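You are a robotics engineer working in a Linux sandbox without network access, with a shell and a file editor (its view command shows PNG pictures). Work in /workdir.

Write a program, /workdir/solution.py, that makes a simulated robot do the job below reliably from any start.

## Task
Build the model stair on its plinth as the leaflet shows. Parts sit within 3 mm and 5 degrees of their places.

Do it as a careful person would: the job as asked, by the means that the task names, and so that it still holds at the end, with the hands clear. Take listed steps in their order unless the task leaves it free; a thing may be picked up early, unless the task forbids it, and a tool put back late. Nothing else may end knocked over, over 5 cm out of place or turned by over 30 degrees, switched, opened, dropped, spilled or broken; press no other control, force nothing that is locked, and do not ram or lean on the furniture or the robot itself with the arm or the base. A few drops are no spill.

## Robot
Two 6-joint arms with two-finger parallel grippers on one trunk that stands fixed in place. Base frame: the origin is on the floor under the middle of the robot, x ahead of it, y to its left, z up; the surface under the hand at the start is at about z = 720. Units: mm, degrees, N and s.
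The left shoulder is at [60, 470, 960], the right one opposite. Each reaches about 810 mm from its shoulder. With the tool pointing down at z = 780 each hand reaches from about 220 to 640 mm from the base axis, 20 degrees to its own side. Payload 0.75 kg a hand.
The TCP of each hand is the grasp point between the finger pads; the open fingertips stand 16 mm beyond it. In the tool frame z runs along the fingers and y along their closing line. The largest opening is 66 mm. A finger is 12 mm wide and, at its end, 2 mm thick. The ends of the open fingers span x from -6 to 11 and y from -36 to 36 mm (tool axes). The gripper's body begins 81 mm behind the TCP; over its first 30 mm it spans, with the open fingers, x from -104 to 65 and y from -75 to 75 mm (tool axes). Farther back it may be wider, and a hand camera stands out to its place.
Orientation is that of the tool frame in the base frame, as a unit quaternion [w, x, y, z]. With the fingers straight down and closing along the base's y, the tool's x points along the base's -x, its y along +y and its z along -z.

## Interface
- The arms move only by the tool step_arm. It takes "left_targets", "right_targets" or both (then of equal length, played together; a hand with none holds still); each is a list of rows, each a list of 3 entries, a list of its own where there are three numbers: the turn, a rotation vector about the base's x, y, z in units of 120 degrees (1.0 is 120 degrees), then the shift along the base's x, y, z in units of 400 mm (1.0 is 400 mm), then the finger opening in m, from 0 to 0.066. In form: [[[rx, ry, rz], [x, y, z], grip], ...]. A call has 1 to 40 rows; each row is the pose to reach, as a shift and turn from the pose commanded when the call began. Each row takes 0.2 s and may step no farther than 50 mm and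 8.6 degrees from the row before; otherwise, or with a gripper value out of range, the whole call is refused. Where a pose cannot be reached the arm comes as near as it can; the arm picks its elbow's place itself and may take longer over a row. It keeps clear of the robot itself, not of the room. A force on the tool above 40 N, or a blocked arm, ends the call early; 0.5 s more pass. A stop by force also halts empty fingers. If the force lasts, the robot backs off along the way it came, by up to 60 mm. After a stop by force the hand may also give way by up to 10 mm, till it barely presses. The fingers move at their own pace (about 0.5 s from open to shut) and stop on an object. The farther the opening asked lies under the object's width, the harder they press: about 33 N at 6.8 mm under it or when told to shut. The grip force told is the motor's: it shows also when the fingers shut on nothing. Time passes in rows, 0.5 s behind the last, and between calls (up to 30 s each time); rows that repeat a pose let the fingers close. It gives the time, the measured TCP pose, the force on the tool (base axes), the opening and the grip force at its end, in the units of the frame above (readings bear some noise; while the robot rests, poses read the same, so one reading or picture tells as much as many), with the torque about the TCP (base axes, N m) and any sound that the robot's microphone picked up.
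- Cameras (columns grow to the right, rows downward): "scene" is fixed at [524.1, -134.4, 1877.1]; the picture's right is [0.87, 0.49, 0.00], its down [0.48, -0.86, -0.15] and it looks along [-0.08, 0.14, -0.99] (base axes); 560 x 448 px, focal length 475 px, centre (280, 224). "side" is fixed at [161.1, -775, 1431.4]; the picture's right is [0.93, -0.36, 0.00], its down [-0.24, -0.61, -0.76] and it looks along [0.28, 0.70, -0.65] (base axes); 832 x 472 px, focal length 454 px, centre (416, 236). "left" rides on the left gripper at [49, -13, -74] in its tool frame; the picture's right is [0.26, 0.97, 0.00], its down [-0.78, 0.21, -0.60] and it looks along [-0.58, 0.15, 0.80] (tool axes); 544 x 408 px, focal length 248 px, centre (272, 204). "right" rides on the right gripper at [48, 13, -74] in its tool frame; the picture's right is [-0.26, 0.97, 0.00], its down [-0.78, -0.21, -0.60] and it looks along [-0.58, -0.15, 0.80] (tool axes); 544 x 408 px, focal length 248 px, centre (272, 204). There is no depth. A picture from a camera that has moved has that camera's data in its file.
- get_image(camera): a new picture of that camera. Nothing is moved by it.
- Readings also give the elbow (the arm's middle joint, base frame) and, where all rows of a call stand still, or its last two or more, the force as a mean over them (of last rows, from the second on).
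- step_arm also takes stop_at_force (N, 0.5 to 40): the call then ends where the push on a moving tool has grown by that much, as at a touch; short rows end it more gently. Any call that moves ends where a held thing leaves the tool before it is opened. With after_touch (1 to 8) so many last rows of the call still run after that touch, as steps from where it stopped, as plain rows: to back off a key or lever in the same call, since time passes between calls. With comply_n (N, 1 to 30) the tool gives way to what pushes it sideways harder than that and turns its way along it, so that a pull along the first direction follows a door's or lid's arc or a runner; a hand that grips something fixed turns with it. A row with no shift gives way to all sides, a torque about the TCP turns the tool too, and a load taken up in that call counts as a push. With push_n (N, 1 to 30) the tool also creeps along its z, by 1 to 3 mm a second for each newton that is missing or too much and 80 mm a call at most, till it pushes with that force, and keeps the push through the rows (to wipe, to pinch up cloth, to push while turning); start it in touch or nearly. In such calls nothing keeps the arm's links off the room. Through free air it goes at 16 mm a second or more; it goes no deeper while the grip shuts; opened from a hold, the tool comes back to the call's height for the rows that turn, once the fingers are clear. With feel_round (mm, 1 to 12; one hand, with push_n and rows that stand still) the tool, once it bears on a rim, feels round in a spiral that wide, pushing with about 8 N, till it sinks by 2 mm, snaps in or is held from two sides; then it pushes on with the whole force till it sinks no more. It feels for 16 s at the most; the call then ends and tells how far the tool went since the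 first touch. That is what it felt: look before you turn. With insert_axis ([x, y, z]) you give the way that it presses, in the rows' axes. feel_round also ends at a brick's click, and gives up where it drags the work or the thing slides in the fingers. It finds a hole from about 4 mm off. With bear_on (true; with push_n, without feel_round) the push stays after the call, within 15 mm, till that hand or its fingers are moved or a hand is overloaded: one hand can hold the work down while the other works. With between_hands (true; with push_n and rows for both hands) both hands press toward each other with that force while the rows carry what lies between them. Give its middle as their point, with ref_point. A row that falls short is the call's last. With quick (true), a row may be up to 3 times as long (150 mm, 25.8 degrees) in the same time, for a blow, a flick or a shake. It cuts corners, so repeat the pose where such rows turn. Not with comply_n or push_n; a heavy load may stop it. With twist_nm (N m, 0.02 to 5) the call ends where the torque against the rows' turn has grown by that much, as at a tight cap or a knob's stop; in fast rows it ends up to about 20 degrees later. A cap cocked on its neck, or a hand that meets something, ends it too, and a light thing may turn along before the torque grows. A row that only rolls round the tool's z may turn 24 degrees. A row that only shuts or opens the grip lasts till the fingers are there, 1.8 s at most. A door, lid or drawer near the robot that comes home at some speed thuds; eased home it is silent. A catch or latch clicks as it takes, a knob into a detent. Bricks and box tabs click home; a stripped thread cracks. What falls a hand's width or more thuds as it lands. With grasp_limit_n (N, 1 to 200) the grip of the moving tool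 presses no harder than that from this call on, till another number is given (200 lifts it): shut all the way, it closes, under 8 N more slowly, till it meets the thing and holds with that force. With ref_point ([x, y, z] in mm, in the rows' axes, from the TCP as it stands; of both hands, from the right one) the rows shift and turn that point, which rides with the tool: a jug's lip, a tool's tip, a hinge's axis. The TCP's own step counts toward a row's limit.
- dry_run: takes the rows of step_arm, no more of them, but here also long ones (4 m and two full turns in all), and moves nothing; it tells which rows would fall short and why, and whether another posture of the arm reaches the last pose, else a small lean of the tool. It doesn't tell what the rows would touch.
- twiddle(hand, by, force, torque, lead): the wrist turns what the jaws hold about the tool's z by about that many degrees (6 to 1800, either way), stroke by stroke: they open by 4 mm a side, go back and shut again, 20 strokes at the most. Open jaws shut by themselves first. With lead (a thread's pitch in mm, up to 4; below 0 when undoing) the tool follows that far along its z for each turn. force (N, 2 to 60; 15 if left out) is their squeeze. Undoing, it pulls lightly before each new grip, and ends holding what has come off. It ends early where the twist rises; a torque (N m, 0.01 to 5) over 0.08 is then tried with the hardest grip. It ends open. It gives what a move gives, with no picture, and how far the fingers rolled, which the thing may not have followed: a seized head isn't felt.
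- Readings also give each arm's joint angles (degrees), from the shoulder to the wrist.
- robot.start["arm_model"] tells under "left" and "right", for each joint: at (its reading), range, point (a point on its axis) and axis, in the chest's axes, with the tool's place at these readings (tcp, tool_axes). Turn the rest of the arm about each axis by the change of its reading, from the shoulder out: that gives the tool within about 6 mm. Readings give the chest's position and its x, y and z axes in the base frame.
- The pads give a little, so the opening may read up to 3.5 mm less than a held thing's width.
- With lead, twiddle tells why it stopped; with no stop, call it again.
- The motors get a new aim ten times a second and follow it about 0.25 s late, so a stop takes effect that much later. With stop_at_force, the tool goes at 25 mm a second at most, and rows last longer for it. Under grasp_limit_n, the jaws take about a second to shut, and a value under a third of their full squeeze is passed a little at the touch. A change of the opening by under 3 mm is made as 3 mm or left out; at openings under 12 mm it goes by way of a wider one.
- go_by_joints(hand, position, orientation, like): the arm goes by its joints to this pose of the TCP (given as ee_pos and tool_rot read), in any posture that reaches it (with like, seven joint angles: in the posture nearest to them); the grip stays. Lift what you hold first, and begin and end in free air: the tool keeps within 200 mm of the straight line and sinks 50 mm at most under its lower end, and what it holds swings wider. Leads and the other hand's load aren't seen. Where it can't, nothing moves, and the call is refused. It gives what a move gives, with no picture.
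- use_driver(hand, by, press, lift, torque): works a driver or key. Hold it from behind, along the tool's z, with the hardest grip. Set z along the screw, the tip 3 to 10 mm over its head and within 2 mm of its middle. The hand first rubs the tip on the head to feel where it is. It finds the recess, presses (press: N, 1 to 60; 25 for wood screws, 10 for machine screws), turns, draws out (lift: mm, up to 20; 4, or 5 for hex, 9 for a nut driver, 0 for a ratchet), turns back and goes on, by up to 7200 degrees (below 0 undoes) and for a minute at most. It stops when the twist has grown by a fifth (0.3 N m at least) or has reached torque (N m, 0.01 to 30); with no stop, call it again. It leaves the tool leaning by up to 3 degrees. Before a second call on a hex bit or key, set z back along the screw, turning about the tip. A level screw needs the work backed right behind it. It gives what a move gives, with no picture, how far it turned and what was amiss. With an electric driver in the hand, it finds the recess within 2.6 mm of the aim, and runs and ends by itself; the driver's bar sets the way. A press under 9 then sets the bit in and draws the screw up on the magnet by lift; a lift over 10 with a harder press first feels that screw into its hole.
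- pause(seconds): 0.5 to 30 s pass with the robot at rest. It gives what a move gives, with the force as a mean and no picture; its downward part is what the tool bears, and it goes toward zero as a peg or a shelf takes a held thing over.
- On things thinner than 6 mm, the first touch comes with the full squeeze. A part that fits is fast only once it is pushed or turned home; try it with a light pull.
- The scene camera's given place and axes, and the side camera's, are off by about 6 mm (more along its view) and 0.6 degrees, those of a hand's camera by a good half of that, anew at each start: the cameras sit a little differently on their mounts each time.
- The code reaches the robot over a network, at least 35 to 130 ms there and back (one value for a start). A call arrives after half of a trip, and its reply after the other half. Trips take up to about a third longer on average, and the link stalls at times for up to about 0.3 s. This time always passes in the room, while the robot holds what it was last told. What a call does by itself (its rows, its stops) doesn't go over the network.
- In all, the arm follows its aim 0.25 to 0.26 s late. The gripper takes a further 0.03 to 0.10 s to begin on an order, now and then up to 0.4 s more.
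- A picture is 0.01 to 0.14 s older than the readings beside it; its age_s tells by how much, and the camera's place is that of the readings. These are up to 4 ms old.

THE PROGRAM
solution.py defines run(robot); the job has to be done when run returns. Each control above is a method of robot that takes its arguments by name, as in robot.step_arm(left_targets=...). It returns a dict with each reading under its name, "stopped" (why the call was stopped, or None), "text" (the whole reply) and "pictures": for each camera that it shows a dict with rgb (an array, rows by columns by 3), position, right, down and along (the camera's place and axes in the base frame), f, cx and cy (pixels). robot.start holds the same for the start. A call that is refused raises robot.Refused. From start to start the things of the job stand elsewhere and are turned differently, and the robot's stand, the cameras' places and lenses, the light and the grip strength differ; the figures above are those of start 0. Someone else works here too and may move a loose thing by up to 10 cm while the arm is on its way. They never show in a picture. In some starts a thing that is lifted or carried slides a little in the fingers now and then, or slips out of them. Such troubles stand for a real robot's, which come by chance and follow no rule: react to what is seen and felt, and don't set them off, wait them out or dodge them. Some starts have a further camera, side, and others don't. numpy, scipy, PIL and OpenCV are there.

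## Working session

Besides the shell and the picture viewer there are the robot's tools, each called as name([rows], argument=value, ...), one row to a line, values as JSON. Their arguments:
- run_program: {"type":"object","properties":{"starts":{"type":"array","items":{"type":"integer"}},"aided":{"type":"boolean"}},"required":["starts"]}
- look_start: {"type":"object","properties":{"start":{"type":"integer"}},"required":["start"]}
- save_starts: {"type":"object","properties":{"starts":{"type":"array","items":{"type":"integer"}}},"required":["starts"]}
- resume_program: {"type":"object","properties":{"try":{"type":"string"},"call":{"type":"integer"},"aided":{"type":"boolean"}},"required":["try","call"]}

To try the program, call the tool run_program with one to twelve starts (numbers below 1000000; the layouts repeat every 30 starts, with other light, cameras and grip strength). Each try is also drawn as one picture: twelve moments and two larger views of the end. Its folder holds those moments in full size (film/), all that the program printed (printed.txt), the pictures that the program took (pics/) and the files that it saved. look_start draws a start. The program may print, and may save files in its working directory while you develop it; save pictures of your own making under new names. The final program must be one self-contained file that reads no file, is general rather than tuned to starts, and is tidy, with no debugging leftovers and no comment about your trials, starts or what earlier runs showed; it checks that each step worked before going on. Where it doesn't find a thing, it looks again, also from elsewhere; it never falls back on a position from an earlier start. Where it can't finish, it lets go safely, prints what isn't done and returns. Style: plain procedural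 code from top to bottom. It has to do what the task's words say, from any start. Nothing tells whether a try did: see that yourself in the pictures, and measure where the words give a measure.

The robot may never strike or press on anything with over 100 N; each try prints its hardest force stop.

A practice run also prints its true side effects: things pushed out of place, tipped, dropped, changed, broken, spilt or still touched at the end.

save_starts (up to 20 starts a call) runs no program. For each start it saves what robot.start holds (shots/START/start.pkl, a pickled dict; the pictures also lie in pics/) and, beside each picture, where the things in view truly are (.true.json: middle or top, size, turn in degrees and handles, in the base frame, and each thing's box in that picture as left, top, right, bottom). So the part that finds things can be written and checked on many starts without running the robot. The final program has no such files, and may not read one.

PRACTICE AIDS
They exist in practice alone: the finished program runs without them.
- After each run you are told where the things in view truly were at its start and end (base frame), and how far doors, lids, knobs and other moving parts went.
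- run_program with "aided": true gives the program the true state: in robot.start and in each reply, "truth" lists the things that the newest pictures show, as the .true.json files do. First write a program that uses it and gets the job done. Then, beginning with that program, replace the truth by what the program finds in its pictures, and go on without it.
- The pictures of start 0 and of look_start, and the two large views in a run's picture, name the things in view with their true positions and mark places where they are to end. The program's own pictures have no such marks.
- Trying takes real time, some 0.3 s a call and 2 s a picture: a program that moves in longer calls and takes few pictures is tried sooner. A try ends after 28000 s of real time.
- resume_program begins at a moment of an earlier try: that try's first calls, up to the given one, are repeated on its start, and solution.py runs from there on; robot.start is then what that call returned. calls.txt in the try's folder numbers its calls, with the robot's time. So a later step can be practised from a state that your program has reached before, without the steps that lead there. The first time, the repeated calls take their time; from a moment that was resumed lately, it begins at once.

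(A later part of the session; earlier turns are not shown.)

```bash
cd /workdir; cat src/f_look.py
```

```text
# ---------------------------------------------------------------- looking
# One Kalman filter holds the errors of both arms and, in its last six places, that of the part in question.

PART = slice(48, 54)
FIT_FLOOR = variances(0.12, 0.12, 0.12, 0.06, 0.06, 0.06)
ASTRAY = block_diag(*[np.zeros((18, 18)), variances(1.5, 1.5, 1.5, 0.5, 0.5, 0.5)] * 2, np.zeros((6, 6)))
SLID = block_diag(np.zeros((48, 48)), variances(4, 0.8, 4, 0.6, 6, 0.6))
SHIFTED = block_diag(np.zeros((48, 48)), variances(4, 4, 2, 2, 2, 4))
BEARING = {name: block_diag(np.kron(np.diag(side), variances(*[0] * 18, 0.3, 0.3, 0.3, 0.1, 0.1, 0.1)),
                            variances(0.4, 0.1, 0.4, 0.3, 0.7, 0.3)) for name, side in zip(SHOULDERS, np.eye(2))}
FAIR, GOOD = 0.42, 0.7
LENS = dict(f=248, centre=np.array([271.5, 203.5]), extent=np.array([544, 408]))


def doubt_part(world, *deviations):
    """Takes up a part whose pose is this uncertain: in the tool's axes if it is held, else in the bench's."""
    world['doubt'][PART] = world['doubt'][:, PART] = 0
    world['doubt'][PART, PART] = variances(*deviations)


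def hand_view(world, arm):
    """A new picture from a hand. The pose told with it differs a little from the arm's reading; that skew is noted."""
    picture = world['robot'].get_image(camera=arm['name'])['pictures'][arm['name']]
    T = inverse(frame(SHOULDERS[arm['name']])) @ camera_of(picture) @ inverse(arm['read_mount'])
    arm.update(q=joints_of(T), skew=(arm['skew'] + gap(inverse(arm['read']) @ T, np.eye(4))) / 2)
    return dict(view_of(picture, tool(arm) @ arm['mount']), arm=arm)


def edges_in(world, view, part=None, M=np.eye(4)):
    """The edges that a view should show of the part, or else of the plinth, the racks and the stair so far, once moved by M."""
    others = [p for p in world['parts'] if p['T'] is not None and p is not part]
    standing = world['fixed'] + [(p['kind']['form'], p['T']) for p in others if p['done']]
    loose = [(p['kind']['form'], pose_of(world, p)) for p in others if not p['done']]
    screens = [body for arm in world['arms'].values() for body in arm_bodies(arm)[:2 if arm is view.get('arm') else 5]]
    if part is None:
        return sight(view, [(form, M @ T) for form, T in standing], [], screens + [(form, M @ T) for form, T in loose])
    return sight(view, [(part['kind']['form'], M @ pose_of(world, part))], standing + loose, screens, 3.0)


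def edge_sets(world, views, part, M=np.eye(4)):
    """edges_in, for those of the views that should show enough of them."""
    return [edges for edges in (edges_in(world, view, part, M) for view in views) if edges['weight'].sum() > 8]


def about_of(part):
    return PINCH if part['holder'] else carry(part['T'], part['kind']['middle'])


def shown_by(world, view, part, errors):
    """The frame of the part, or else of the bench, as the view's camera would see it with those errors."""
    arm, T = view['arm'], np.eye(4) if part is None else motion(errors[..., PART], about_of(part)) @ part['T']
    if part is not None and part['holder']:
        holder = world['arms'][part['holder']]
        T = tool_at(holder, holder['q'], errors[..., holder['span']]) @ T
    return view['T'] @ inverse(tool_at(arm, arm['q'], errors[..., arm['span']]) @ arm['mount']) @ T


def spread_in(world, view, part, pivot):
    """How the errors move the part or the bench about pivot in a view, and the covariance of that motion."""
    errors = world['errors']
    slopes = gap(shown_by(world, view, part, errors + 0.01 * np.eye(54)), shown_by(world, view, part, errors), pivot).T / 0.01
    return slopes, slopes @ world['doubt'] @ slopes.T + FIT_FLOOR


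def correct(world, edges, part, pose):
    """Corrects all beliefs by edges that were drawn for the part, or else the bench, at a pose that nearly fits their view."""
    view, errors, pivot = edges['view'], world['errors'], edges['points'].mean(0)
    slopes, spread = spread_in(world, view, part, pivot)
    mean = gap(shown_by(world, view, part, errors), pose, pivot)
    x, left, match = settle([edges], pivot, spread, widths=(1.3, 0.8), mean=mean)
    shot(view, edges, motion(x, pivot), part and part['name'], match, x - mean, left, spread)  #D
    if match < FAIR:
        return
    gain, fitted, e = world['doubt'] @ slopes.T @ np.linalg.inv(spread), motion(x, pivot) @ pose, errors
    for _ in range(3):
        e = errors + gain @ (gap(fitted, shown_by(world, view, part, e), pivot) + slopes @ (e - errors))
    errors[:] = e
    world['doubt'] -= gain @ (spread - left) @ gain.T
    world['doubt'] = (world['doubt'] + world['doubt'].T) / 2
    if part is not None:
        part['T'] = motion(errors[PART], about_of(part)) @ part['T']
        errors[PART] = 0


def locate(world, views, part=None, enough=GOOD):
    """Fits the part, or else the standing things, to the hands' views and corrects all beliefs.

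    Where they don't match well enough it searches more widely. Gives how well they match, or None if they should not show."""
    for view in views:
        view['T'] = tool(view['arm']) @ view['arm']['mount']
    sets = edge_sets(world, views, part)
    if not sets:
        return None
    pivot, doubt, best = np.vstack([edges['points'] for edges in sets]).mean(0), world['doubt'], None
    for wider, enough in ((0, enough), (1, FAIR + 0.1), (7, 0))[:2 if part is None else 3]:
        world['doubt'] = doubt + wider * (ASTRAY if part is None else SLID if part['holder'] else SHIFTED)
        spread = np.mean([spread_in(world, edges['view'], part, pivot)[1] for edges in sets], 0)
        M = motion(seek(sets, pivot, spread)[0], pivot)
        moved = edge_sets(world, [edges['view'] for edges in sets], part, M)
        match = settle(moved, pivot, spread, widths=(1.3, 0.8))[2] if moved else 0
        if best is None or match > max(best[0] + 0.07, FAIR):
            best = match, M, moved, world['doubt']
        if wider: log('   wider', part and part['name'], best[0], match, gap(M, np.eye(4), pivot))  #D
        if best[0] > enough:
            break
    match, M, moved, world['doubt'] = best
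    pose = M if part is None else M @ pose_of(world, part)
    for edges in moved:
        correct(world, edges, part, pose)
    return match


def lengthwise_fit(world, views, part, axis):
    """A score for how a long held part fits views at its believed place along axis; its ends and steps count the most."""
    sets, pivot = edge_sets(world, views, part), carry(tool(world['arms'][part['holder']]), PINCH)
    if not sets or depth_in(part['kind']['form'], carry(inverse(part['T']), [PINCH])) < -6:
        return -np.inf
    along = np.r_[pose_of(world, part)[:3, :3] @ axis, 0, 0, 0]
    x, _, match = seek(sets, pivot, variances(2.5, 2.5, 2.5, 1.5, 1.5, 1.5) - 5 * np.outer(along, along))
    ends = [some(edges, np.abs(edges['tangents'] @ along[:3]) < 0.99) for edges in sets]
    ends, spread = [edges for edges in ends if len(edges['points'])], 4 * (FIT_FLOOR + np.outer(along, along))
    weight = sum(np.where(edges['sure'], 1, 0.125).sum() for edges in ends)
    return 30 * match + (weight * (settle(ends, pivot, spread, x, mean=x)[2] - 0.35) if ends else 0)


def slid_along(world, views, part):
    """Moves a long held part along itself to where it fits views best; tells whether it had slid so."""
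    axis, scores = np.eye(3)[part['kind']['extent'].argmax()], []
    slides = np.r_[0, -60:0:6, 6:61:6]
    trials = part['T'] @ frame(np.outer(slides, axis))
    for slide, T in zip(slides, trials):
        part['T'] = T
        scores.append(lengthwise_fit(world, views, part, axis) - (3 + abs(slide) / 8 if slide else 0))
        if scores[0] > 23:
            break
    if np.argmax(scores): log('  SLID', part['name'], np.round(scores))  #D
    part['T'] = trials[np.argmax(scores)]
    return np.argmax(scores) > 0


def look(world, arms, part=None, enough=GOOD):
    """Takes a picture with each of the arms and finds in them the standing things, then the part; gives the last match."""
    views = [hand_view(world, arm) for arm in arms]
    matches = [locate(world, [view], None, enough) for view in views]
    if part is None:
        return matches[0]
    match, extent = locate(world, views, part, enough), part['kind']['extent']
    if part['holder'] and len(views) > 1 and extent.max() > 4 * np.median(extent) and slid_along(world, views, part):
        world['doubt'] += SLID / 2
        match = locate(world, views, part)
    return match


def amiss(world, view, part):
    """Whether a view should show the part well where it is believed to be, but does not."""
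    edges, spread = edges_in(world, view, part), variances(0.5, 0.5, 0.5, 0.3, 0.3, 0.3)
    return edges['weight'].sum() > 25 and settle([edges], edges['points'].mean(0), spread, widths=(1.3, 0.8))[2] < 0.3


def splay_of(world, views):
    """By how many degrees views show the two strings to lean away from each other."""
    spread, angles = variances(0.3, 0.3, 0.4, 0.2, 2, 0.2), []
    for view in views:
        pairs = [(edge_sets(world, [view], string), string['place'][:3, 3]) for string in world['parts'][:2]]
        if all(sets for sets, _ in pairs):
            angles += list(np.diff([seek(sets, foot, spread)[0][4] for sets, foot in pairs]))
    log('splay', np.array(angles))  #D
    return np.mean(angles) if angles else 0


def telling(world, arm, part, pivot):
    """The information that the arm's picture would give on the part's shift and turn about pivot, relative to the stair."""
    view = dict(LENS, T=tool(arm) @ arm['mount'], arm=arm)
    spread = FIT_FLOOR
    for edges, known in ((edges_in(world, view, part), variances(50, 50, 50, 50, 50, 50)),
                         (edges_in(world, view), variances(0.6, 0.6, 0.6, 0.2, 0.2, 0.2))):
        slopes = slopes_of(view, edges['points'], edges['across'], pivot)[edges['sure']]
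        spread = spread + np.linalg.inv(np.linalg.inv(known) + slopes.T @ slopes / 6)
    return np.linalg.inv(spread)


def watch_post(world, part, pose, last):
    """Joint angles from which the free hand best sees the held part at pose, on its way to last; the best first."""
    arm, kind = world['arms'][part['holder']], part['kind']
    watcher, grasp = other_arm(world, arm), inverse(part['T'])
    there = dict(arm, q=joints_for(arm, pose @ grasp))
    leaving = [joints_for(arm, last @ grasp @ frame(-back * EZ)) for back in (0, BACK_OFF[-1])]
    swept = [body for q in leaving for body in arm_bodies(dict(arm, q=q))]
    feet = carry(pose, kind['feet'])
    points = np.vstack([carry(pose, kind['skin'][::len(kind['skin']) // 24])] + [feet] * 4)
    span, pivot = size(np.ptp(points, axis=0)), feet.mean(0)
    posts = viewpoints(world, watcher, points, (100 + span / 4, 300 + span / 4), part, (), swept)[:14]
    known = np.linalg.inv(variances(3, 3, 3, 3, 3, 3))
    known += telling(dict(world, arms={arm['name']: there, watcher['name']: watcher}), there, part, pivot) / 4
    levers = np.vstack([np.c_[np.eye(3), np.radians(np.cross(foot - pivot, np.eye(3)))] for foot in feet])
    blurs = []
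    for q in posts:
        eye = dict(watcher, q=q, width=WIDEST)
        total = known + telling(dict(world, arms={arm['name']: there, watcher['name']: eye}), eye, part, pivot)
        blurs.append(np.sqrt(np.trace(levers @ np.linalg.inv(total) @ levers.T) / len(feet)))
    log('  posts', np.array(blurs))  #D
    return [posts[k] for k in np.argsort(blurs + 0.01 * np.arange(len(posts)))]


def fit_mount(start, arm):
    """Finds how a camera sits on its hand from the outline of the fingers in its picture."""
    view = view_of(start['pictures'][arm['name']], arm['mount'])
    edges = sight(view, [(BLADES[side], frame(side * arm['width'] / 2 * EY)) for side in (1, -1)], [])
    edges, pivot = some(edges, edges['sure'] & (edges['points'][:, 2] > -31)), arm['mount'][:3, 3]
    x, _, match = seek([edges], pivot, variances(4, 4, 4, 0.3, 0.3, 0.3), grid((12, 1.5), (9, 1.5), (12, 1.5), 0, 0, 0))
    log('mount', arm['name'], x, match)  #D
    if match > 0.4:
        arm['mount'] = inverse(motion(x, pivot)) @ arm['mount']


def scene_view(world):
    picture = world['robot'].get_image(camera='scene')['pictures']['scene']
    return view_of(picture, world.get('scene', camera_of(picture)))


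def fit_bench(world):
    """Finds the plinth and the racks in the scene camera's picture, and sets the bench frame by them."""
    view = scene_view(world)
    camera, base = view['T'], frame((-520, 0, -720))
    racked = [(part['kind']['form'], part['T']) for part in world['parts'] if part['racked']]
    for spread, trials in ((variances(60, 60, 6, 0.4, 0.4, 2), grid((200, 8), (240, 8), 0, 0, 0, (4, 4))),
                           (variances(4, 4, 6, 0.4, 0.4, 1), None)):
        edges = sight(dict(view, T=base @ camera), world['fixed'], racked)
        x, _, match = seek([edges], np.zeros(3), spread, trials)
        shot(edges['view'], edges, motion(x), 'bench', match, x, _, spread)  #D
        base = inverse(motion(x)) @ base
    world['scene'] = base @ camera
    origin = inverse(base)[:3, 3]
    world['base'] = spin(EZ, turn_of(base)[2]) @ frame((-origin[0], -origin[1], -origin[2]))
    for name, arm in world['arms'].items():
        arm['base'] = world['base'] @ frame(SHOULDERS[name])
    world['furniture'] = [(BENCH_TOP, np.eye(4)), (STAND, world['base'])]
    return match > 0.2


def fit_leaflet(world, view):
    """Finds the leaflet, which stands behind the plinth, by its outline."""
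    guess = frame((150, 220, 0))
    edges = sight(view, [(LEAFLET, guess)], [])
    edges = some(edges, carry(inverse(guess), edges['points']) @ (260, 0, -150) < 100)
    x = seek([edges], guess[:3, 3], variances(50, 90, 2, 0.3, 0.3, 10), grid((100, 8), (220, 8), 0, 0, 0, (28, 4)))[0]
    world['furniture'].append((LEAFLET, motion(x, guess[:3, 3]) @ guess))


# ---------------------------------------------------------------- recognising a loose part

def traced(world, view, part, near=None):
    """The view with maps of the part's colour, of that colour where nothing known would give it, and of the known depth.

    Its blob is points behind that unexplained colour; near is (point, distance) and confines the rays to them."""
    width, height = view['extent']
    pixels = np.stack(np.meshgrid(np.arange(0.5, width, 2), np.arange(0.5, height, 2)), -1)
    rays, eye = rays_of(view, pixels.reshape(-1, 2)), view['T'][:3, 3]
    arms = [body for arm in world['arms'].values() for body in arm_bodies(arm)[:2 if arm is view.get('arm') else 5]]
    reach, stuff, _ = cast(things(world, part) + arms, eye, rays)
    ground = eye + rays * reach[:, None]
    stuff[(inland(ground) < 2) | (ground[:, 0] > 340)] = BLACK
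    stuff, reach = (cv2.resize(a.reshape(pixels.shape[:2]).astype(np.float32), (width, height), interpolation=cv2.INTER_NEAREST)
                    for a in (stuff, reach))
    rgb = cv2.GaussianBlur(view['rgb'].astype(np.float32), (0, 0), 0.7)
    if (stuff == BENCH).mean() > 0.05:
        rgb *= np.array([127, 126, 123]) / np.median(rgb[stuff == BENCH], axis=0)
    bright, yellow = rgb.mean(2), (rgb[..., 1] - rgb[..., 2]) / (rgb.mean(2) + 10)
    if part['kind']['stuff'] == OAK:
        like = np.clip((yellow - 0.2) / 0.12, 0, 1)
    else:
        like = np.clip((bright - 140) / 35, 0, 1) * (np.abs(yellow) < 0.1)
    new = like * (1 - cv2.dilate(np.isin(stuff, (part['kind']['stuff'], BLACK, PAPER)).astype(np.uint8), np.ones((5, 5))))
    weights = new[::2, ::2].ravel() ** 2 * (1 if near is None else size(np.cross(unit(rays), near[0] - eye)) < near[1])
    blob = CHANCE.choice(ground, 6000, p=weights / weights.sum()) if weights.sum() > 2 else None
    return dict(view, colour=0.3 * like + 0.7 * new, new=new, reach=reach, blob=blob)


def coloured(view, points):
    """For each set of points how far the view has the part's colour there; hidden points count for little."""
    pixels, depth = project(view, points)
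    return np.where(depth > sampled(view['reach'], pixels) + 3, 0.2, sampled(view['colour'], pixels)).mean(1)


def draped(world, part, T):
    """The pose in which the part would come to rest on what lies under it, if let down from above T."""
    kind = part['kind']
    middle, reach = carry(T, kind['middle']), size(kind['extent']) / 2 + 4
    plan_view = np.stack(np.meshgrid(*[np.arange(-reach, reach, 2)] * 2, indexing='ij'), -1)
    rays = np.c_[plan_view.reshape(-1, 2), np.full(plan_view.size // 2, -1e5)]
    heights = 1e5 * (1 - cast(things(world, part), middle * (1, 1, 0) + 1e5 * EZ, rays)[0]).reshape(plan_view.shape[:2])
    tilts = grid(0, 0, 0, (45, 3), (45, 3), 0)
    poses = motion(tilts, middle) @ T
    points = carry(poses, kind['skin'])
    cells = np.clip(np.round((points - middle + reach)[..., :2] / 2).astype(int), 0, len(heights) - 1)
    lifts, best = (np.maximum(heights, 0)[cells[..., 0], cells[..., 1]] - points[..., 2]).max(1), len(tilts) // 2
    for _ in range(15):
        best = np.where(size(tilts - tilts[best]) < 7, lifts + 0.04 * size(tilts), np.inf).argmin()
    return frame(lifts[best] * EZ) @ poses[best]


def resting_guesses(world, view, part, count):
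    """Poses in which the part, lying in one of its usual ways, would explain the blob of a view."""
    kind, eye, found = part['kind'], view['T'][:3, 3], []
    square = np.clip(1.5 * carry(spin(EZ, np.arange(0, 360, 15)), EX), -1, 1)
    for rest in part['rests']:
        points, corners = carry(rest, kind['inner']), carry(rest, kind['form']['corners'])
        around = (corners.max(0) + corners.min(0) + square * (np.ptp(corners, axis=0) + 12)) / 2
        poses = frame(view['blob']) @ spin(EZ, CHANCE.uniform(0, 360, 6000)) @ frame(-CHANCE.choice(points, 6000) * (1, 1, 0))
        for step in (4, 2, 0):
            places = carry(poses, points)
            scores = coloured(view, places) - sampled(view['new'], project(view, carry(poses, around))[0]).mean(1) / 2
            best = distinct_best(scores, places[:, :12], 0.13 * size(kind['extent']), 20 if step else count)
            scores, poses = scores[best], poses[best]
            if step:
                jitter = motion(CHANCE.normal(size=(60, 6)) * step * (1, 1, 0, 0, 0, 1))
                poses = np.vstack([poses, (poses[:, None] @ jitter).reshape(-1, 4, 4)])
        poses = poses[scores > 0.18]
        for T in np.vstack([poses, poses[:count // 3 + 1] @ spin(EZ, 180)]) @ rest:
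            seen_at = carry(T, kind['middle'])
            along = (carry(draped(world, part, T), kind['middle'])[2] - eye[2]) / (seen_at[2] - eye[2])
            found.append(draped(world, part, frame((seen_at - eye) * (along - 1)) @ T))
    return found


def covered(view, form, poses):
    """For each pose the share of the view's blob that the box round a shape would hide."""
    eye = view['T'][:3, 3]
    origins, rays = carry(inverse(poses), eye)[:, None], (view['blob'][:50] - eye) @ poses[:, :3, :3] + 1e-9
    a, b = (form['low'] - 1 - origins) / rays, (form['high'] + 1 - origins) / rays
    return (np.minimum(a, b).max(2) < np.maximum(a, b).min(2)).mean(1)


def leaning_guesses(views, kind):
    """Poses, however the part be turned, in which it would explain the blobs of several views."""
    seeds = np.vstack([view['blob'] for view in views])
    levers = size(np.cross(kind['inner'] - kind['middle'], np.eye(3)[:, None])).mean(1)
    toward = unit(np.vstack([view['T'][:3, 3] - view['blob'] for view in views]))
    seeds = seeds + toward * CHANCE.uniform(0, 1, (len(seeds), 1)) ** 2 * size(kind['extent'])
    poses = frame(seeds, any_turns(len(seeds))) @ frame(-CHANCE.choice(kind['inner'], len(seeds)))
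    for step in (0.07, 0.05, 0.035, 0.025, 0.015, 0.01, 0):
        places = carry(poses, kind['inner'])
        sunk = (places[..., 2] < 0).mean(1)
        scores = sum(coloured(view, places) + covered(view, kind['form'], poses) - sunk for view in views)
        poses = poses[distinct_best(scores, places[:, :12], 0.1 * size(kind['extent']), 30 if step else 6)]
        if step:
            jitter = CHANCE.normal(size=(70, 6)) * step * size(kind['extent']) * np.r_[1, 1, 1, np.degrees(1 / levers)]
            poses = np.vstack([poses, (poses[:, None] @ motion(jitter / 2, kind['middle'])).reshape(-1, 4, 4)])
    return list(poses) + list(poses[0] @ motion(180 * np.eye(6)[3:], kind['middle']))


def fit_ends(world, views, part, T):
    """Slides the handrail along its length until its two ends, which differ, fit views best; gives the pose and their match."""
    pivot = T[:3, 3]
    for trials in (np.outer(np.arange(-30, 30), np.r_[T[:3, 1], 0, 0, 0]), np.zeros((1, 6))):
        part['T'], ends = T, []
        for edges in [edges_in(world, view, part) for view in views]:
            along = carry(inverse(T), edges['points'])[:, 1] - part['kind']['middle'][1]
            ends += [some(edges, edges['sure'] & (side * along > 105)) for side in (1, -1)]
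        ends = [end for end in ends if len(end['points']) > 5]
        if not ends:
            return T, 0
        start = trials[sum(scan(end, pivot, trials, 1.2) for end in ends).argmax()]
        x, _, match = settle(ends, pivot, variances(1, 1, 0.7, 0.3, 0.3, 0.3), start, mean=start)
        T = motion(x, pivot) @ T
    return T, match * min(0.5 + len(ends) / 4, 1)


def unlike(kind, A, B):
    """Whether a part at pose A sticks out well beyond where it would be at pose B."""
    return depth_in(kind['form'], carry(inverse(B) @ A, kind['skin'])).min() < -4


def own_colour(view, kind, T):
    """How far a view has a part's colour where it would show at pose T; white tells only on upturned faces."""
    points, eye = carry(T, kind['inner']), view['T'][:3, 3]
    weights = (kind['stuff'] == OAK) + (cast([(kind['form'], T)], eye, points - eye)[2][:, 2] > 0.5) + 0.02
    return np.average(coloured(view, points[:, None]), weights=weights)


def judged(world, views, part, T):
    """Fits the part to views from the pose T; gives a score and the fitted pose."""
    kind, ends, total, share = part['kind'], 0.75, 0, 0
    tilt = min(0.5 + 0.3 * np.degrees(np.arccos(min(1, (part['rests'][:, 2, :3] @ T[2, :3]).max()))), 8)
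    for spread in (variances(5, 5, 1 + tilt / 2, tilt, tilt, max(12 if size(kind['extent']) < 70 else 3, tilt)),
                   variances(1.5, 1.5, 1, tilt, tilt, max(2, tilt))):
        part['T'], pivot = T, carry(T, kind['middle'])
        sets = [edges for edges in (edges_in(world, view, part) for view in views) if len(edges['points']) > 5]
        if not sets:
            return 0, T
        x = seek(sets, pivot, spread)[0]
        T = motion(x, pivot) @ T
    for edges in sets:
        y, _, match = settle([edges], pivot, variances(0.7, 0.7, 0.7, 0.2, 0.2, 0.2), x, (1.3, 0.8), x)
        match *= np.where(edges['sure'], 1, edges['weight'] / 2).sum() / edges['weight'].sum()
        if edges['rim'].any() and 'arm' in edges['view']:
            match *= 0.6 + 0.6 * settle([some(edges, edges['rim'])], pivot, FIT_FLOOR, y, (0.8,), y)[2]
        total, share = total + match * len(edges['points']) ** 0.5, share + len(edges['points']) ** 0.5
    if part['name'] == 'handrail':
        T, ends = fit_ends(world, views, part, T)
    colour = np.mean([own_colour(view, kind, T) for view in views])
    bodies, skin, homes = things(world, part), carry(T, kind['skin']), part['racks'] + [part['place']]
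    housed = np.any([depth_in(kind['form'], carry(inverse(home), skin)) > -4 for home in homes], 0)
    adrift = not housed.all() and (room(skin[None], 0, bodies)[0] > 5 or room(skin[None, ~housed], 0, bodies)[0] < -5)
    buried = (room(carry(T, kind['inner'])[:, None], 0, bodies, 1) < -0.3).mean() > 0.5
    return total / share * (0.25 + ends) * colour ** (1 / len(views)) / (1 + adrift + 4 * buried), T


def candidates(world, views, part, guesses=(), count=5):
    """Poses in which the part may lie in one or two traced views, the best first, each with its score."""
    kept, marked, guesses = part['T'], [view for view in views if view['blob'] is not None], list(guesses)
    if len(part['rests']) > 1:
        guesses += part['racks'] + [part['place']]
    if marked and marked[-1] is views[-1]:
        guesses += resting_guesses(world, views[-1], part, count if len(part['rests']) < 3 else 2)
    results = [judged(world, views, part, T) for T in guesses]
    if len(marked) > 1 and max([0] + [score for score, _ in results]) < GOOD:
        results += [judged(world, views, part, T) for T in leaning_guesses(marked, part['kind'])]
    part['T'] = kept
    return sorted(results, key=lambda entry: -entry[0])
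```

```bash
cd /workdir; cat src/g_job.py
```

```text
# ---------------------------------------------------------------- handling the parts

IN_HAND = (1, 0.3, 1, 0.8, 1.5, 0.8)


def travel(world, arm, *goals):
    """Takes an arm to the first of these sets of joint angles that it can get to, round whatever is in the way."""
    for berth, goal in [(1, goal) for goal in goals[:3]] + [(berth, goal) for goal in goals[:1] for berth in (0.4, 0.15, 0)]:
        path = route(world, arm, goal, berth)
        log('travel', arm['name'], goal.round(0), berth, None if path is None else len(path))  #D
        if path is not None:
            arm['sag'], arm['play'] = 0.5 * arm['sag'], 0.8 * arm['play']
            arrived = drive(world, arm, path, 0.2 + 0.6 * berth)
            learn(arm, goal if arrived else arm['q'])
            return arrived
    return False


def park(world, arm):
    return np.abs(arm['q'] - PARK).max() < 8 or travel(world, arm, PARK)


def steer(world, arm, T, within):
    """Brings the tool to T, again and again until the fingertips are within that many mm of their place."""
    for _ in range(3):
        if size(carry(tool(arm), PINCH) - carry(T, PINCH)) < within:
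            break
        if not glide(world, arm, T):
            return False
    return True


def back_away(world, arm):
    return glide(world, arm, tool(arm) @ frame(-BACK_OFF[-1] * EZ), pace=0.25)


def let_go(world, part, T):
    """Opens the hand that holds the part, which is then taken to be at T, and draws it back."""
    arm = world['arms'][part['holder']]
    part.update(T=T, holder=None, last=T[:3, 3])
    arm['held'] = None
    set_fingers(world, arm, opening_for(part['width'], 7))
    back_away(world, arm)
    set_fingers(world, arm, opening_for(part['width'], 20))


def calibrate(world, arm):
    """Looks at the plinth and the racks from several sides until the arm's errors are known."""
    side, good = 1 if arm['name'] == 'left' else -1, 0
    for spot in ((-60, 200, 10), (0, 0, 30), (-60, 200, 10), (0, 280, 20), (0, 60, 20), (-100, 300, 10), (0, 100, 20)):
        points = np.multiply(spot, (1, side, 1)) + np.array(corners_of(-70, 70, -90, 90, 20, 20))
        far, last = ((230, 300), [tool(arm)[:3, 3]]) if good else ((330, 380), [])
        if good < 4 and travel(world, arm, *viewpoints(world, arm, points, far, crosswise=last)):
            good += (look(world, [arm]) or 0) > FAIR
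    log('calibrated', arm['name'], good, arm['errors'])  #D
    return park(world, arm) and good > 1


def face(world, points, far, part=None, crosswise=()):
    """Brings an empty hand's camera to where it sees points well from about that far; gives the arm, or None."""
    for arm in sorted(world['arms'].values(), key=lambda arm: size(arm['base'][:3, 3] - points.mean(0))):
        park(world, other_arm(world, arm))
        if travel(world, arm, *viewpoints(world, arm, points, (far, far + 90), part, crosswise)):
            set_fingers(world, arm, WIDEST)
            return arm


def close_up(world, part, crosswise):
    points = carry(part['T'], np.vstack([part['kind']['skin'][::4]] + [part['kind']['feet']] * 6))
    return face(world, points, 130 + size(np.ptp(points, axis=0)) / 3, part, crosswise)


def steady_view(world, arm):
    """A hand's view, with the camera's frame corrected by the standing things in it."""
    view = hand_view(world, arm)
    locate(world, [view])
    return dict(view, T=tool(arm) @ arm['mount'])


def inspect(world, part, T):
    """Looks closely for the part near the pose T; from several sides if it has moved or fallen, or may lie another way."""
    kind, found, views, loose = part['kind'], [(0, T)], [], 0.5 if len(part['rests']) == 1 else 2
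    for again in range(4):
        part['T'] = found[0][1]
        middle, length = carry(part['T'], kind['middle']), part['T'][:3, kind['extent'].argmax()]
        arm = close_up(world, part, [view['T'][:3, 3] for view in views] + [middle + 999 * length])
        if not arm:
            break
        views = views[-1:] + [traced(world, steady_view(world, arm), part, (middle, size(kind['extent']) / 2 + 25))]
        found = candidates(world, views, part, [T for _, T in found[:4]])
        keep_view(world, views, part, found)  #D
        best, part['T'] = found[0]
        rival = any(score > 0.8 * best and unlike(kind, other, part['T']) for score, other in found)
        moved = size(carry(part['T'], kind['middle']) - middle) > 20
        as_expected = best > 0.25 and not (loose > 1 or rival or moved)
        if best > part['convincing'] and (again > 1 or not rival) if again else as_expected:
            doubt_part(world, 1.5, 1.5, loose, loose, loose, 2)
            locate(world, views[-1:], part)
            return True
        if best < 0.1 + 0.07 * again:
            break
    part['T'] = None
    return False


def follow_up(world, view, part, near):
    """Looks closely at the two spots where a view from afar makes the part likeliest."""
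    found = candidates(world, [traced(world, view, part, near)], part, count=3)
    keep_view(world, [view], part, found)  #D
    if not found:
        return False
    scores, poses = map(np.array, zip(*found))
    best = distinct_best(scores, carry(poses, [part['kind']['middle']]), 40, 2)
    return any(inspect(world, part, poses[k]) for k in best if scores[k] > 0.1)


def find(world, part):
    """Finds a loose part: where it was, else by the scene camera, else by looking all over the bench with the hands."""
    if not empty_hands(world):
        return False
    if part['T'] is not None and inspect(world, part, part['T']):
        return True
    for arm in world['arms'].values():
        park(world, arm)
    log('scene', part['name'])  #D
    if follow_up(world, scene_view(world), part, None):
        return True
    part['rests'] = part['kind']['rests']
    spots = sorted(grid((110, 110), (420, 210), 0, 0, 0, 0)[:, :3] - 50 * EX, key=lambda spot: size(spot - part['last']))
    for spot in [part['last'] * (1, 1, 0.3)] + spots[:9]:
        log('sweep', part['name'], spot)  #D
        arm = face(world, spot + np.array(corners_of(-80, 80, -80, 80, 10, 10)), 260)
        if arm and follow_up(world, steady_view(world, arm), part, (spot, 200)):
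            return True
    part['convincing'] *= 0.75
    return False


def pinch(world, part, arm, grasp, width, reach):
    """Brings open fingers round the part, looking on the way, and shuts them; tells whether they hold it."""
    if not part['holder']:
        park(world, other_arm(world, arm))
    planned, others = pose_of(world, part), things(world, part)
    slack = next((s for s in (10, 7) if room(carry(planned @ reach, finger_points(width + s))[None], 0, others) > 0.7), 5)
    set_fingers(world, arm, opening_for(width, slack))
    if not travel(world, arm, joints_for(arm, planned @ reach @ frame(-BACK_OFF[-1] * EZ))) or part['T'] is None:
        return False
    doubt_part(world, *(IN_HAND if part['holder'] else (0.5, 0.5, 0.3, 0.5, 0.5, 0.6)))
    for back, within in ((22, 1.5), (12, 1.5), (0, 1.2)):
        match = look(world, [arm], part, GOOD if back > 12 else FAIR) if back else None
        unseen = match is not None and match < (0.15 if part['racked'] else 0.3)
        part['racked'] &= not unseen
        if unseen or not steer(world, arm, pose_of(world, part) @ reach @ frame(-back * EZ), within) or part['T'] is None:
            back_away(world, arm)
            return False
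    log('  seen', part['name'], gap(pose_of(world, part), planned))  #D
    pose = pose_of(world, part)
    set_fingers(world, arm, 0)
    log('  closed', arm['width'], 'for', width, 'tool moved', gap(tool(arm), pose @ reach))  #D
    part['racked'] = False
    if not max(0.8, width - 4.5) < arm['width'] < width + 2:
        set_fingers(world, arm, opening_for(width, slack))
        back_away(world, arm)
        return False
    slide = gap(inverse(tool(arm)) @ pose, inverse(grasp), PINCH)
    part.update(T=motion(slide * (1, 0, 1, 0, 1, 0), PINCH) @ inverse(grasp), holder=arm['name'], width=width)
    arm['held'] = part
    return True


def take(world, part, hold):
    """Picks the part up or takes it from the other hand."""
    arm, grasp, width, reach, pose = hold
    giver, given = world['arms'].get(part['holder']), part.get('width')
    if giver:
        if not (park(world, arm) and part['holder'] and travel(world, giver, joints_for(giver, pose @ inverse(part['T'])))):
            return False
        doubt_part(world, *IN_HAND)
        look(world, [giver], part, FAIR)
    rise = 0 if giver else way_out(world, part)[0][2, 3] - part['T'][2, 3]
    if not pinch(world, part, arm, grasp, width, reach):
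        return False
    if giver:
        giver['held'] = None
        set_fingers(world, giver, opening_for(given, 12))
        back_away(world, giver)
    else:
        glide(world, arm, frame(rise * EZ) @ tool(arm), 0.15)
    if part['holder']:
        doubt_part(world, *IN_HAND)
        look(world, [arm], part)
        log('  in hand', gap(part['T'], inverse(grasp), PINCH), arm['width'])  #D
    return part['holder'] is not None


def set_down(world, part):
    """Lays the held part on a free spot of the bench."""
    arm, pose = world['arms'][part['holder']], resting_place(world, part)
    log('SET DOWN', part['name'], None if pose is None else (pose[:3, 3], turn_of(pose)))  #D
    if pose is None:
        return False
    goal = pose @ inverse(part['T'])
    park(world, other_arm(world, arm))
    there = part['holder'] and travel(world, arm, joints_for(arm, frame(40 * EZ) @ goal))
    if not (there and follow(world, arm, [frame(-2 * EZ) @ goal], 0.1)):
        return False
    let_go(world, part, pose)
    part['rests'] = part['kind']['rests']
    return True


def short_of(world, part, eyes, goal, enough):
    """Looks how far each of the held part's feet is from where it is at goal."""
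    world['doubt'] += BEARING[part['holder']]
    locate(world, [hand_view(world, eye) for eye in eyes], part, enough)
    log('  lower', *DEV.pop('step', (0, 0)), 0, 'h', carry(pose_of(world, part) - part['place'], part['kind']['feet'])[:, 2].max(), 'off', gap(pose_of(world, part), part['place']), 'F', DEV['trace'][-len(eyes) - 1][3][part['holder'] + '_ft_force'])  #D
    return carry(pose_of(world, part) - goal, part['kind']['feet'])


def line_up(world, part, eyes, above, goal, enough, attempt):
    """Moves the held part to goal again and again, at times afresh from above, until it is seen to hang just there."""
    aside = np.zeros(3)
    for step in range(8):
        poses = [above] * (step % 3 == 2) + [frame(aside) @ goal]
        if not follow(world, eyes[0], poses @ inverse(part['T']), 0.06):
            return False
        offsets = short_of(world, part, eyes, goal, enough)
        if size(offsets[:, :2]).max() < 0.75 + 0.1 * attempt and offsets[:, 2].max() < 2.5:
            return True
        aside = np.clip(aside - 0.3 * offsets.mean(0), -1, 1)
    return False


def lower_in(world, part, eyes, above, goal, enough, attempt):
    """Lowers the held part from above to goal a step at a time. Where it sticks, it stirs the part about.

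    It gives up on a rim, and when the part pivots in the fingers or strays. A snug part is first brought back against the
    stair, which deflects a hand sideways. Later attempts aim a little aside."""
    arm, snug, stuck = eyes[0], part['kind']['snug'], 0
    aside = CHANCE.normal(size=3) * (1, 1 - snug, 0) * min(0.3 * attempt, 1.2)
    aside += snug * np.array([1 if arm['name'] == 'right' else -1, -0.9, 0])
    drop, mouth = goal[2, 3] - part['place'][2, 3], above[2, 3] - goal[2, 3] - 7
    _, out, height = carry(pose_of(world, part) - goal, part['kind']['feet']).max(0)
    for _ in range(16):
        tucking = snug and out > 1.6 and height > 6.5
        if stuck > (0 if tucking or height > mouth + 0.5 else 3):
            break
        level = height + 0.5 if tucking else max(height - (8 if height < mouth else 7), min(drop - 2, 0))
        star = carry(spin(EZ, CHANCE.uniform(0, 360) + 144 * np.arange(6)), (0.4 + 0.7 * stuck) * EX)
        spots = aside + level * EZ + np.vstack([star[:6 * (stuck > 1 and not snug)], np.zeros(3)])
        if not follow(world, arm, frame(spots) @ goal @ inverse(part['T']), 0.06):
            return False
        DEV['step'] = stuck, level  #D
        offsets = short_of(world, part, eyes, goal, enough)
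        before, (_, out, height) = height, offsets.max(0)
        if size(offsets[:, :2]).max() > 8 or size(gap(pose_of(world, part), goal)[3:5]) > 5:
            break
        if height < 2.5 + max(stuck * (1 - 0.3 * snug) - drop, 0):
            return True
        stuck = 0 if height < before - 3 or (tucking and out < 1.6) else stuck + 1 + snug * stuck
    return False


def seated(world, part, eyes):
    """Looks whether a part that was let go sits in its place; where that isn't clear, again from other sides."""
    kind, misses = part['kind'], 0
    corner_play = 2.5 if kind['snug'] or kind['dropped'] else 6
    for enough in (0.5, 0.45, 0.35):
        part['T'] = part['place']
        doubt_part(world, 0.6, 0.6, 1, 0.7, 0.7, 0.7)
        match = (look(world, eyes, part) if eyes else None) or 0
        off = gap(part['T'], part['place'], carry(part['place'], kind['middle']))
        farthest = size(carry(part['T'] - part['place'], kind['form']['corners'])).max()
        log('PUT', part['name'], match, off)  #D
        if match > enough + 0.25 * misses and size(off[:3]) < 2.2 and size(off[3:]) < 3.5 and farthest < corner_play:
            part['T'] = part['place']
            return True
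        part['racked'], misses = bool(match > 0.5 + 0.25 * misses), misses + (0 < match < 0.3)
        if enough > 0.35:
            eyes = [arm for arm in [close_up(world, part, [tool(eye)[:3, 3] for eye in eyes[-1:]])] if arm]
    if not part['racked']:
        part.update(T=None, rests=kind['rests'], last=part['place'][:3, 3])
    return False


def work_home(world, part, above, goal, margin, attempts):
    """Takes the held part from that margin over the pose above down to goal, watched by the other hand, and lets go there."""
    arm, grasp = world['arms'][part['holder']], inverse(part['T'])
    watcher, posts = other_arm(world, arm), watch_post(world, part, above, goal)
    set_fingers(world, watcher, WIDEST)
    eyes = [arm, watcher] if travel(world, watcher, *posts) else [arm]
    if not part['holder']:
        return False
    doubt_part(world, *IN_HAND)
    for attempt in attempts:
        for pose in (frame(margin * EZ) @ above, above):
            match = look(world, eyes, part) or 0
            log('  at', match, gap(pose_of(world, part), part['place']))  #D
            if match < 0.3 or not glide(world, arm, pose @ inverse(part['T']), 0.1):
                return False
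        bring_down = line_up if part['kind']['dropped'] else lower_in
        if bring_down(world, part, eyes, above, goal, min(match - 0.1, GOOD), attempt):
            let_go(world, part, part['place'])
            return seated(world, part, eyes)
        raised = part['holder'] and follow(world, arm, [frame(1.4 * margin * EZ) @ above @ inverse(part['T'])], 0.1)
        if not raised or size(turn_of(grasp @ part['T'])) > 12:
            break
    return False


def put(world, part, leniency, tries):
    """Brings the held part to its place and sets it in; tells whether it sits there."""
    arm, kind = world['arms'][part['holder']], part['kind']
    widths = np.full(len(kind['turns']), part['width'])
    costs, ways = place_costs(world, arm, part, kind['turns'] @ inverse(part['T']), widths, leniency + 2)
    part['T'] = part['T'] @ inverse(kind['turns'][costs.argmin()])
    first, above, goal = [part['place'] @ pose for pose in kind['ways'][ways[costs.argmin()]][1]]
    park(world, other_arm(world, arm))
    if not (part['holder'] and travel(world, arm, joints_for(arm, first @ inverse(part['T'])))):
        return False
    done = work_home(world, part, above, goal, 7, range(tries, tries + 6))
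    if part['holder']:
        glide(world, arm, first @ inverse(part['T']))
    return done


def reseat(world, part):
    """Pinches a part that is a little out of its place and works it home without taking it out."""
    kind, arms, goal = part['kind'], list(world['arms'].values()), part['place'] @ part['kind']['ways'][0][1][2]
    above = frame(np.clip(carry(part['T'] - goal, kind['feet'])[:, 2].max() + 2, 3, 12) * EZ) @ goal
    costs = [stance_costs(world, arm, part, kind['grasps'], kind['widths'], [above, goal, part['T']], 7, 1.5) for arm in arms]
    costs = costs + kind['costs'] + CHANCE.uniform(0, 0.5, len(kind['costs']))
    side, best = np.unravel_index(costs.argmin(), costs.shape)
    log('RESEAT', part['name'], costs.min(), arms[side]['name'], desc(kind['grasps'][best]))  #D
    grasp = kind['grasps'][best]
    if costs.min() == np.inf or not pinch(world, part, arms[side], grasp, kind['widths'][best], grasp):
        return False
    done = work_home(world, part, above, goal, 1, range(4))
    if part['holder']:
        let_go(world, part, pose_of(world, part))
        return seated(world, part, [])
    return done


def empty_hands(world):
    for arm in world['arms'].values():
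        any(set_down(world, arm['held']) for _ in range(3) if arm['held'])
    return not any(arm['held'] for arm in world['arms'].values())


def rake(world, part):
    """Herds a part that no hand can get at to a handier spot with the handrail's tip; tells whether that may go on."""
    stick = next(other for other in world['parts'] if other['name'] == 'handrail')
    shift = None if stick is part or stick['done'] else handy_shift(world, part)
    if shift is None or not find(world, stick) or easiest_pick(world, stick, 0)[1] == np.inf:
        return False
    hold, poses = raking(world, part, stick, shift)
    arm = hold[0]
    log('RAKE', part['name'], shift, arm['name'], desc(hold[1], hold[3]), None if poses is None else len(poses))  #D
    if take(world, stick, hold) and poses is not None and travel(world, arm, joints_for(arm, poses[0] @ inverse(stick['T']))):
        doubt_part(world, *IN_HAND)
        look(world, [arm], stick)
        if stick['holder'] and follow(world, arm, poses @ inverse(stick['T']), 0.3):
            part.update(T=frame(shift) @ part['T'], last=part['T'][:3, 3] + shift, rests=part['kind']['rests'])
    return find(world, part)


def mend(world, latest):
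    """Looks whether the parts set before the latest are still in their places, and sees to those that aren't.

    A riser between strings that lean apart is set afresh, and both strings are looked at closely; so are the posts after
    the handrail would not go in."""
    views = [steady_view(world, arm) for arm in world['arms'].values()]
    splayed = latest['done'] and latest['name'].startswith('riser') and splay_of(world, views) > 1.3
    jostled = latest['name'] == 'handrail' and not latest['done']
    suspects = [latest] if splayed else []
    for part in [part for part in world['parts'] if part['done'] and part is not latest]:
        doubtful = (splayed and part['kind']['snug']) or (jostled and part['name'].endswith('post'))
        if doubtful or any(amiss(world, view, part) for view in views):
            suspects.append(part)
    for part in suspects:
        log('AMISS', part['name'])  #D
        if empty_hands(world):
            part['done'] = False
            sits = part is not latest and seated(world, part, [])
            part['done'] = sits or any(reseat(world, part) for _ in range(3) if part['T'] is not None)


def choose_among_twins(world, part):
    """Of the loose parts that are just like this one, gives it the one that is easiest to bring."""
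    twins = [p for p in world['parts'] if p['kind'] is part['kind'] and not (p['done'] or p['racked'] or p['T'] is None)]
    if len(twins) > 1:
        best = min(twins, key=lambda twin: plan(without(world, twin), dict(twin, place=part['place']))[1])
        for key in ('T', 'last', 'rests'):
            part[key], best[key] = best[key], part[key]


def next_part(world):
    return next((part for part in world['parts'] if not part['done']), None)


def build_in(world, part):
    """Works at getting the next part into its place until another one is next; tells whether it came to that."""
    choose_among_twins(world, part)
    setbacks = 0
    while setbacks < 9 and part is next_part(world):
        if not (part['holder'] or part['racked'] or find(world, part)):
            setbacks += 4
            continue
        for leniency in (0, 1.5, 3):
            holds = plan(world, part, leniency, min(setbacks, 3))[0]
            if holds:
                break
        log('PLAN', part['name'], setbacks, leniency, 0, holds and ' -> '.join(h[0]['name'] + ' ' + desc(h[1], h[3]) for h in holds))  #D
        if not (holds or part['holder']):
            part['racked'] = False
            setbacks += 3
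            rake(world, part)
        elif not holds or (part['holder'] and int(setbacks) in (3, 6)):
            setbacks += 1 if set_down(world, part) else 3
        elif part['holder'] and len(holds) == 1:
            part['done'] = put(world, part, leniency, int(setbacks))
            setbacks += 1
            mend(world, part)
        else:
            setbacks += 0.125 if take(world, part, holds[bool(part['holder'])]) else 1
    return part is not next_part(world)


def clear_early(world, part):
    """Moves a loose part to a handier spot if the stair would be in the way of picking it up when its turn comes."""
    turn_comes = [p['name'] for p in world['parts']].index(part['name'])
    later = dict(world, parts=[dict(p, T=p['place']) for p in world['parts'][:turn_comes]] + world['parts'][turn_comes:])
    for leniency in (0, 0, 1.5, 1.5, 3, 3):
        if part['T'] is not None and easiest_pick(later, part, 0)[1] < max(6, easiest_pick(world, part, 1.5)[1] + 3):
            return
        if find(world, part):
            hold, cost = easiest_pick(world, part, leniency)
            log('EARLY', part['name'], leniency, cost, easiest_pick(later, part, 0)[1], hold[0]['name'], desc(hold[1], hold[3]))  #D
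            if cost < easiest_pick(later, part, 0)[1] - 3:
                take(world, part, hold)
                empty_hands(world)
            elif easiest_pick(world, part, 3)[1] == np.inf and not rake(world, part):
                return


def survey(world):
    """Parks the arms, finds the bench and the loose parts, and calibrates both arms."""
    for arm in world['arms'].values():
        fit_mount(world['robot'].start, arm)
        set_aim(world, arm, world['robot'].start)
        drive(world, arm, [PARK], 0.8)
    if not any(fit_bench(world) for _ in range(3)):
        return False
    view = scene_view(world)
    fit_leaflet(world, view)
    for part in 2 * world['parts']:
        if part['T'] is None:
            found = candidates(world, [traced(world, view, part)], part, count=3)
            part['T'] = found[0][1] if found and found[0][0] > 0.22 else None
            log('survey', part['name'], np.array([f[0] for f in found]), found and (found[0][1][:3, 3], turn_of(found[0][1])))  #D
    return all([calibrate(world, arm) for arm in world['arms'].values()])


def new_world(robot):
    errors = np.zeros(54)
    arms = {name: new_arm(robot.start, name, errors, slice(24 * k, 24 * k + 24)) for k, name in enumerate(SHOULDERS)}
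    return dict(robot=robot, errors=errors, doubt=block_diag(ARM_DOUBT, ARM_DOUBT, np.eye(6)), parts=parts_list(),
                arms=arms, fixed=[(form, np.eye(4)) for form in [PLINTH] + RACKS])


def build(world):
    """Builds the parts in, in the leaflet's order, going back to any that comes out of its place meanwhile."""
    for turn_now in range(len(world['parts']) + 6):
        for part in world['parts'][-3:] if turn_now in (0, 2) else ():
            clear_early(world, part)
        if not (next_part(world) and empty_hands(world) and build_in(world, next_part(world))):
            break


def finish(world):
    empty_hands(world)
    for arm in world['arms'].values():
        park(world, arm)


def run(robot):
    world = new_world(robot)
    for stage in (build, finish) if survey(world) else ():
        try:
            stage(world)
        except robot.Refused as refusal:
            print(f'The robot refused a move: {refusal}')
    missing = [part['name'] for part in world['parts'] if not part['done']]
    print('Not done: ' + ', '.join(missing) if missing else 'The stair is built.')
```

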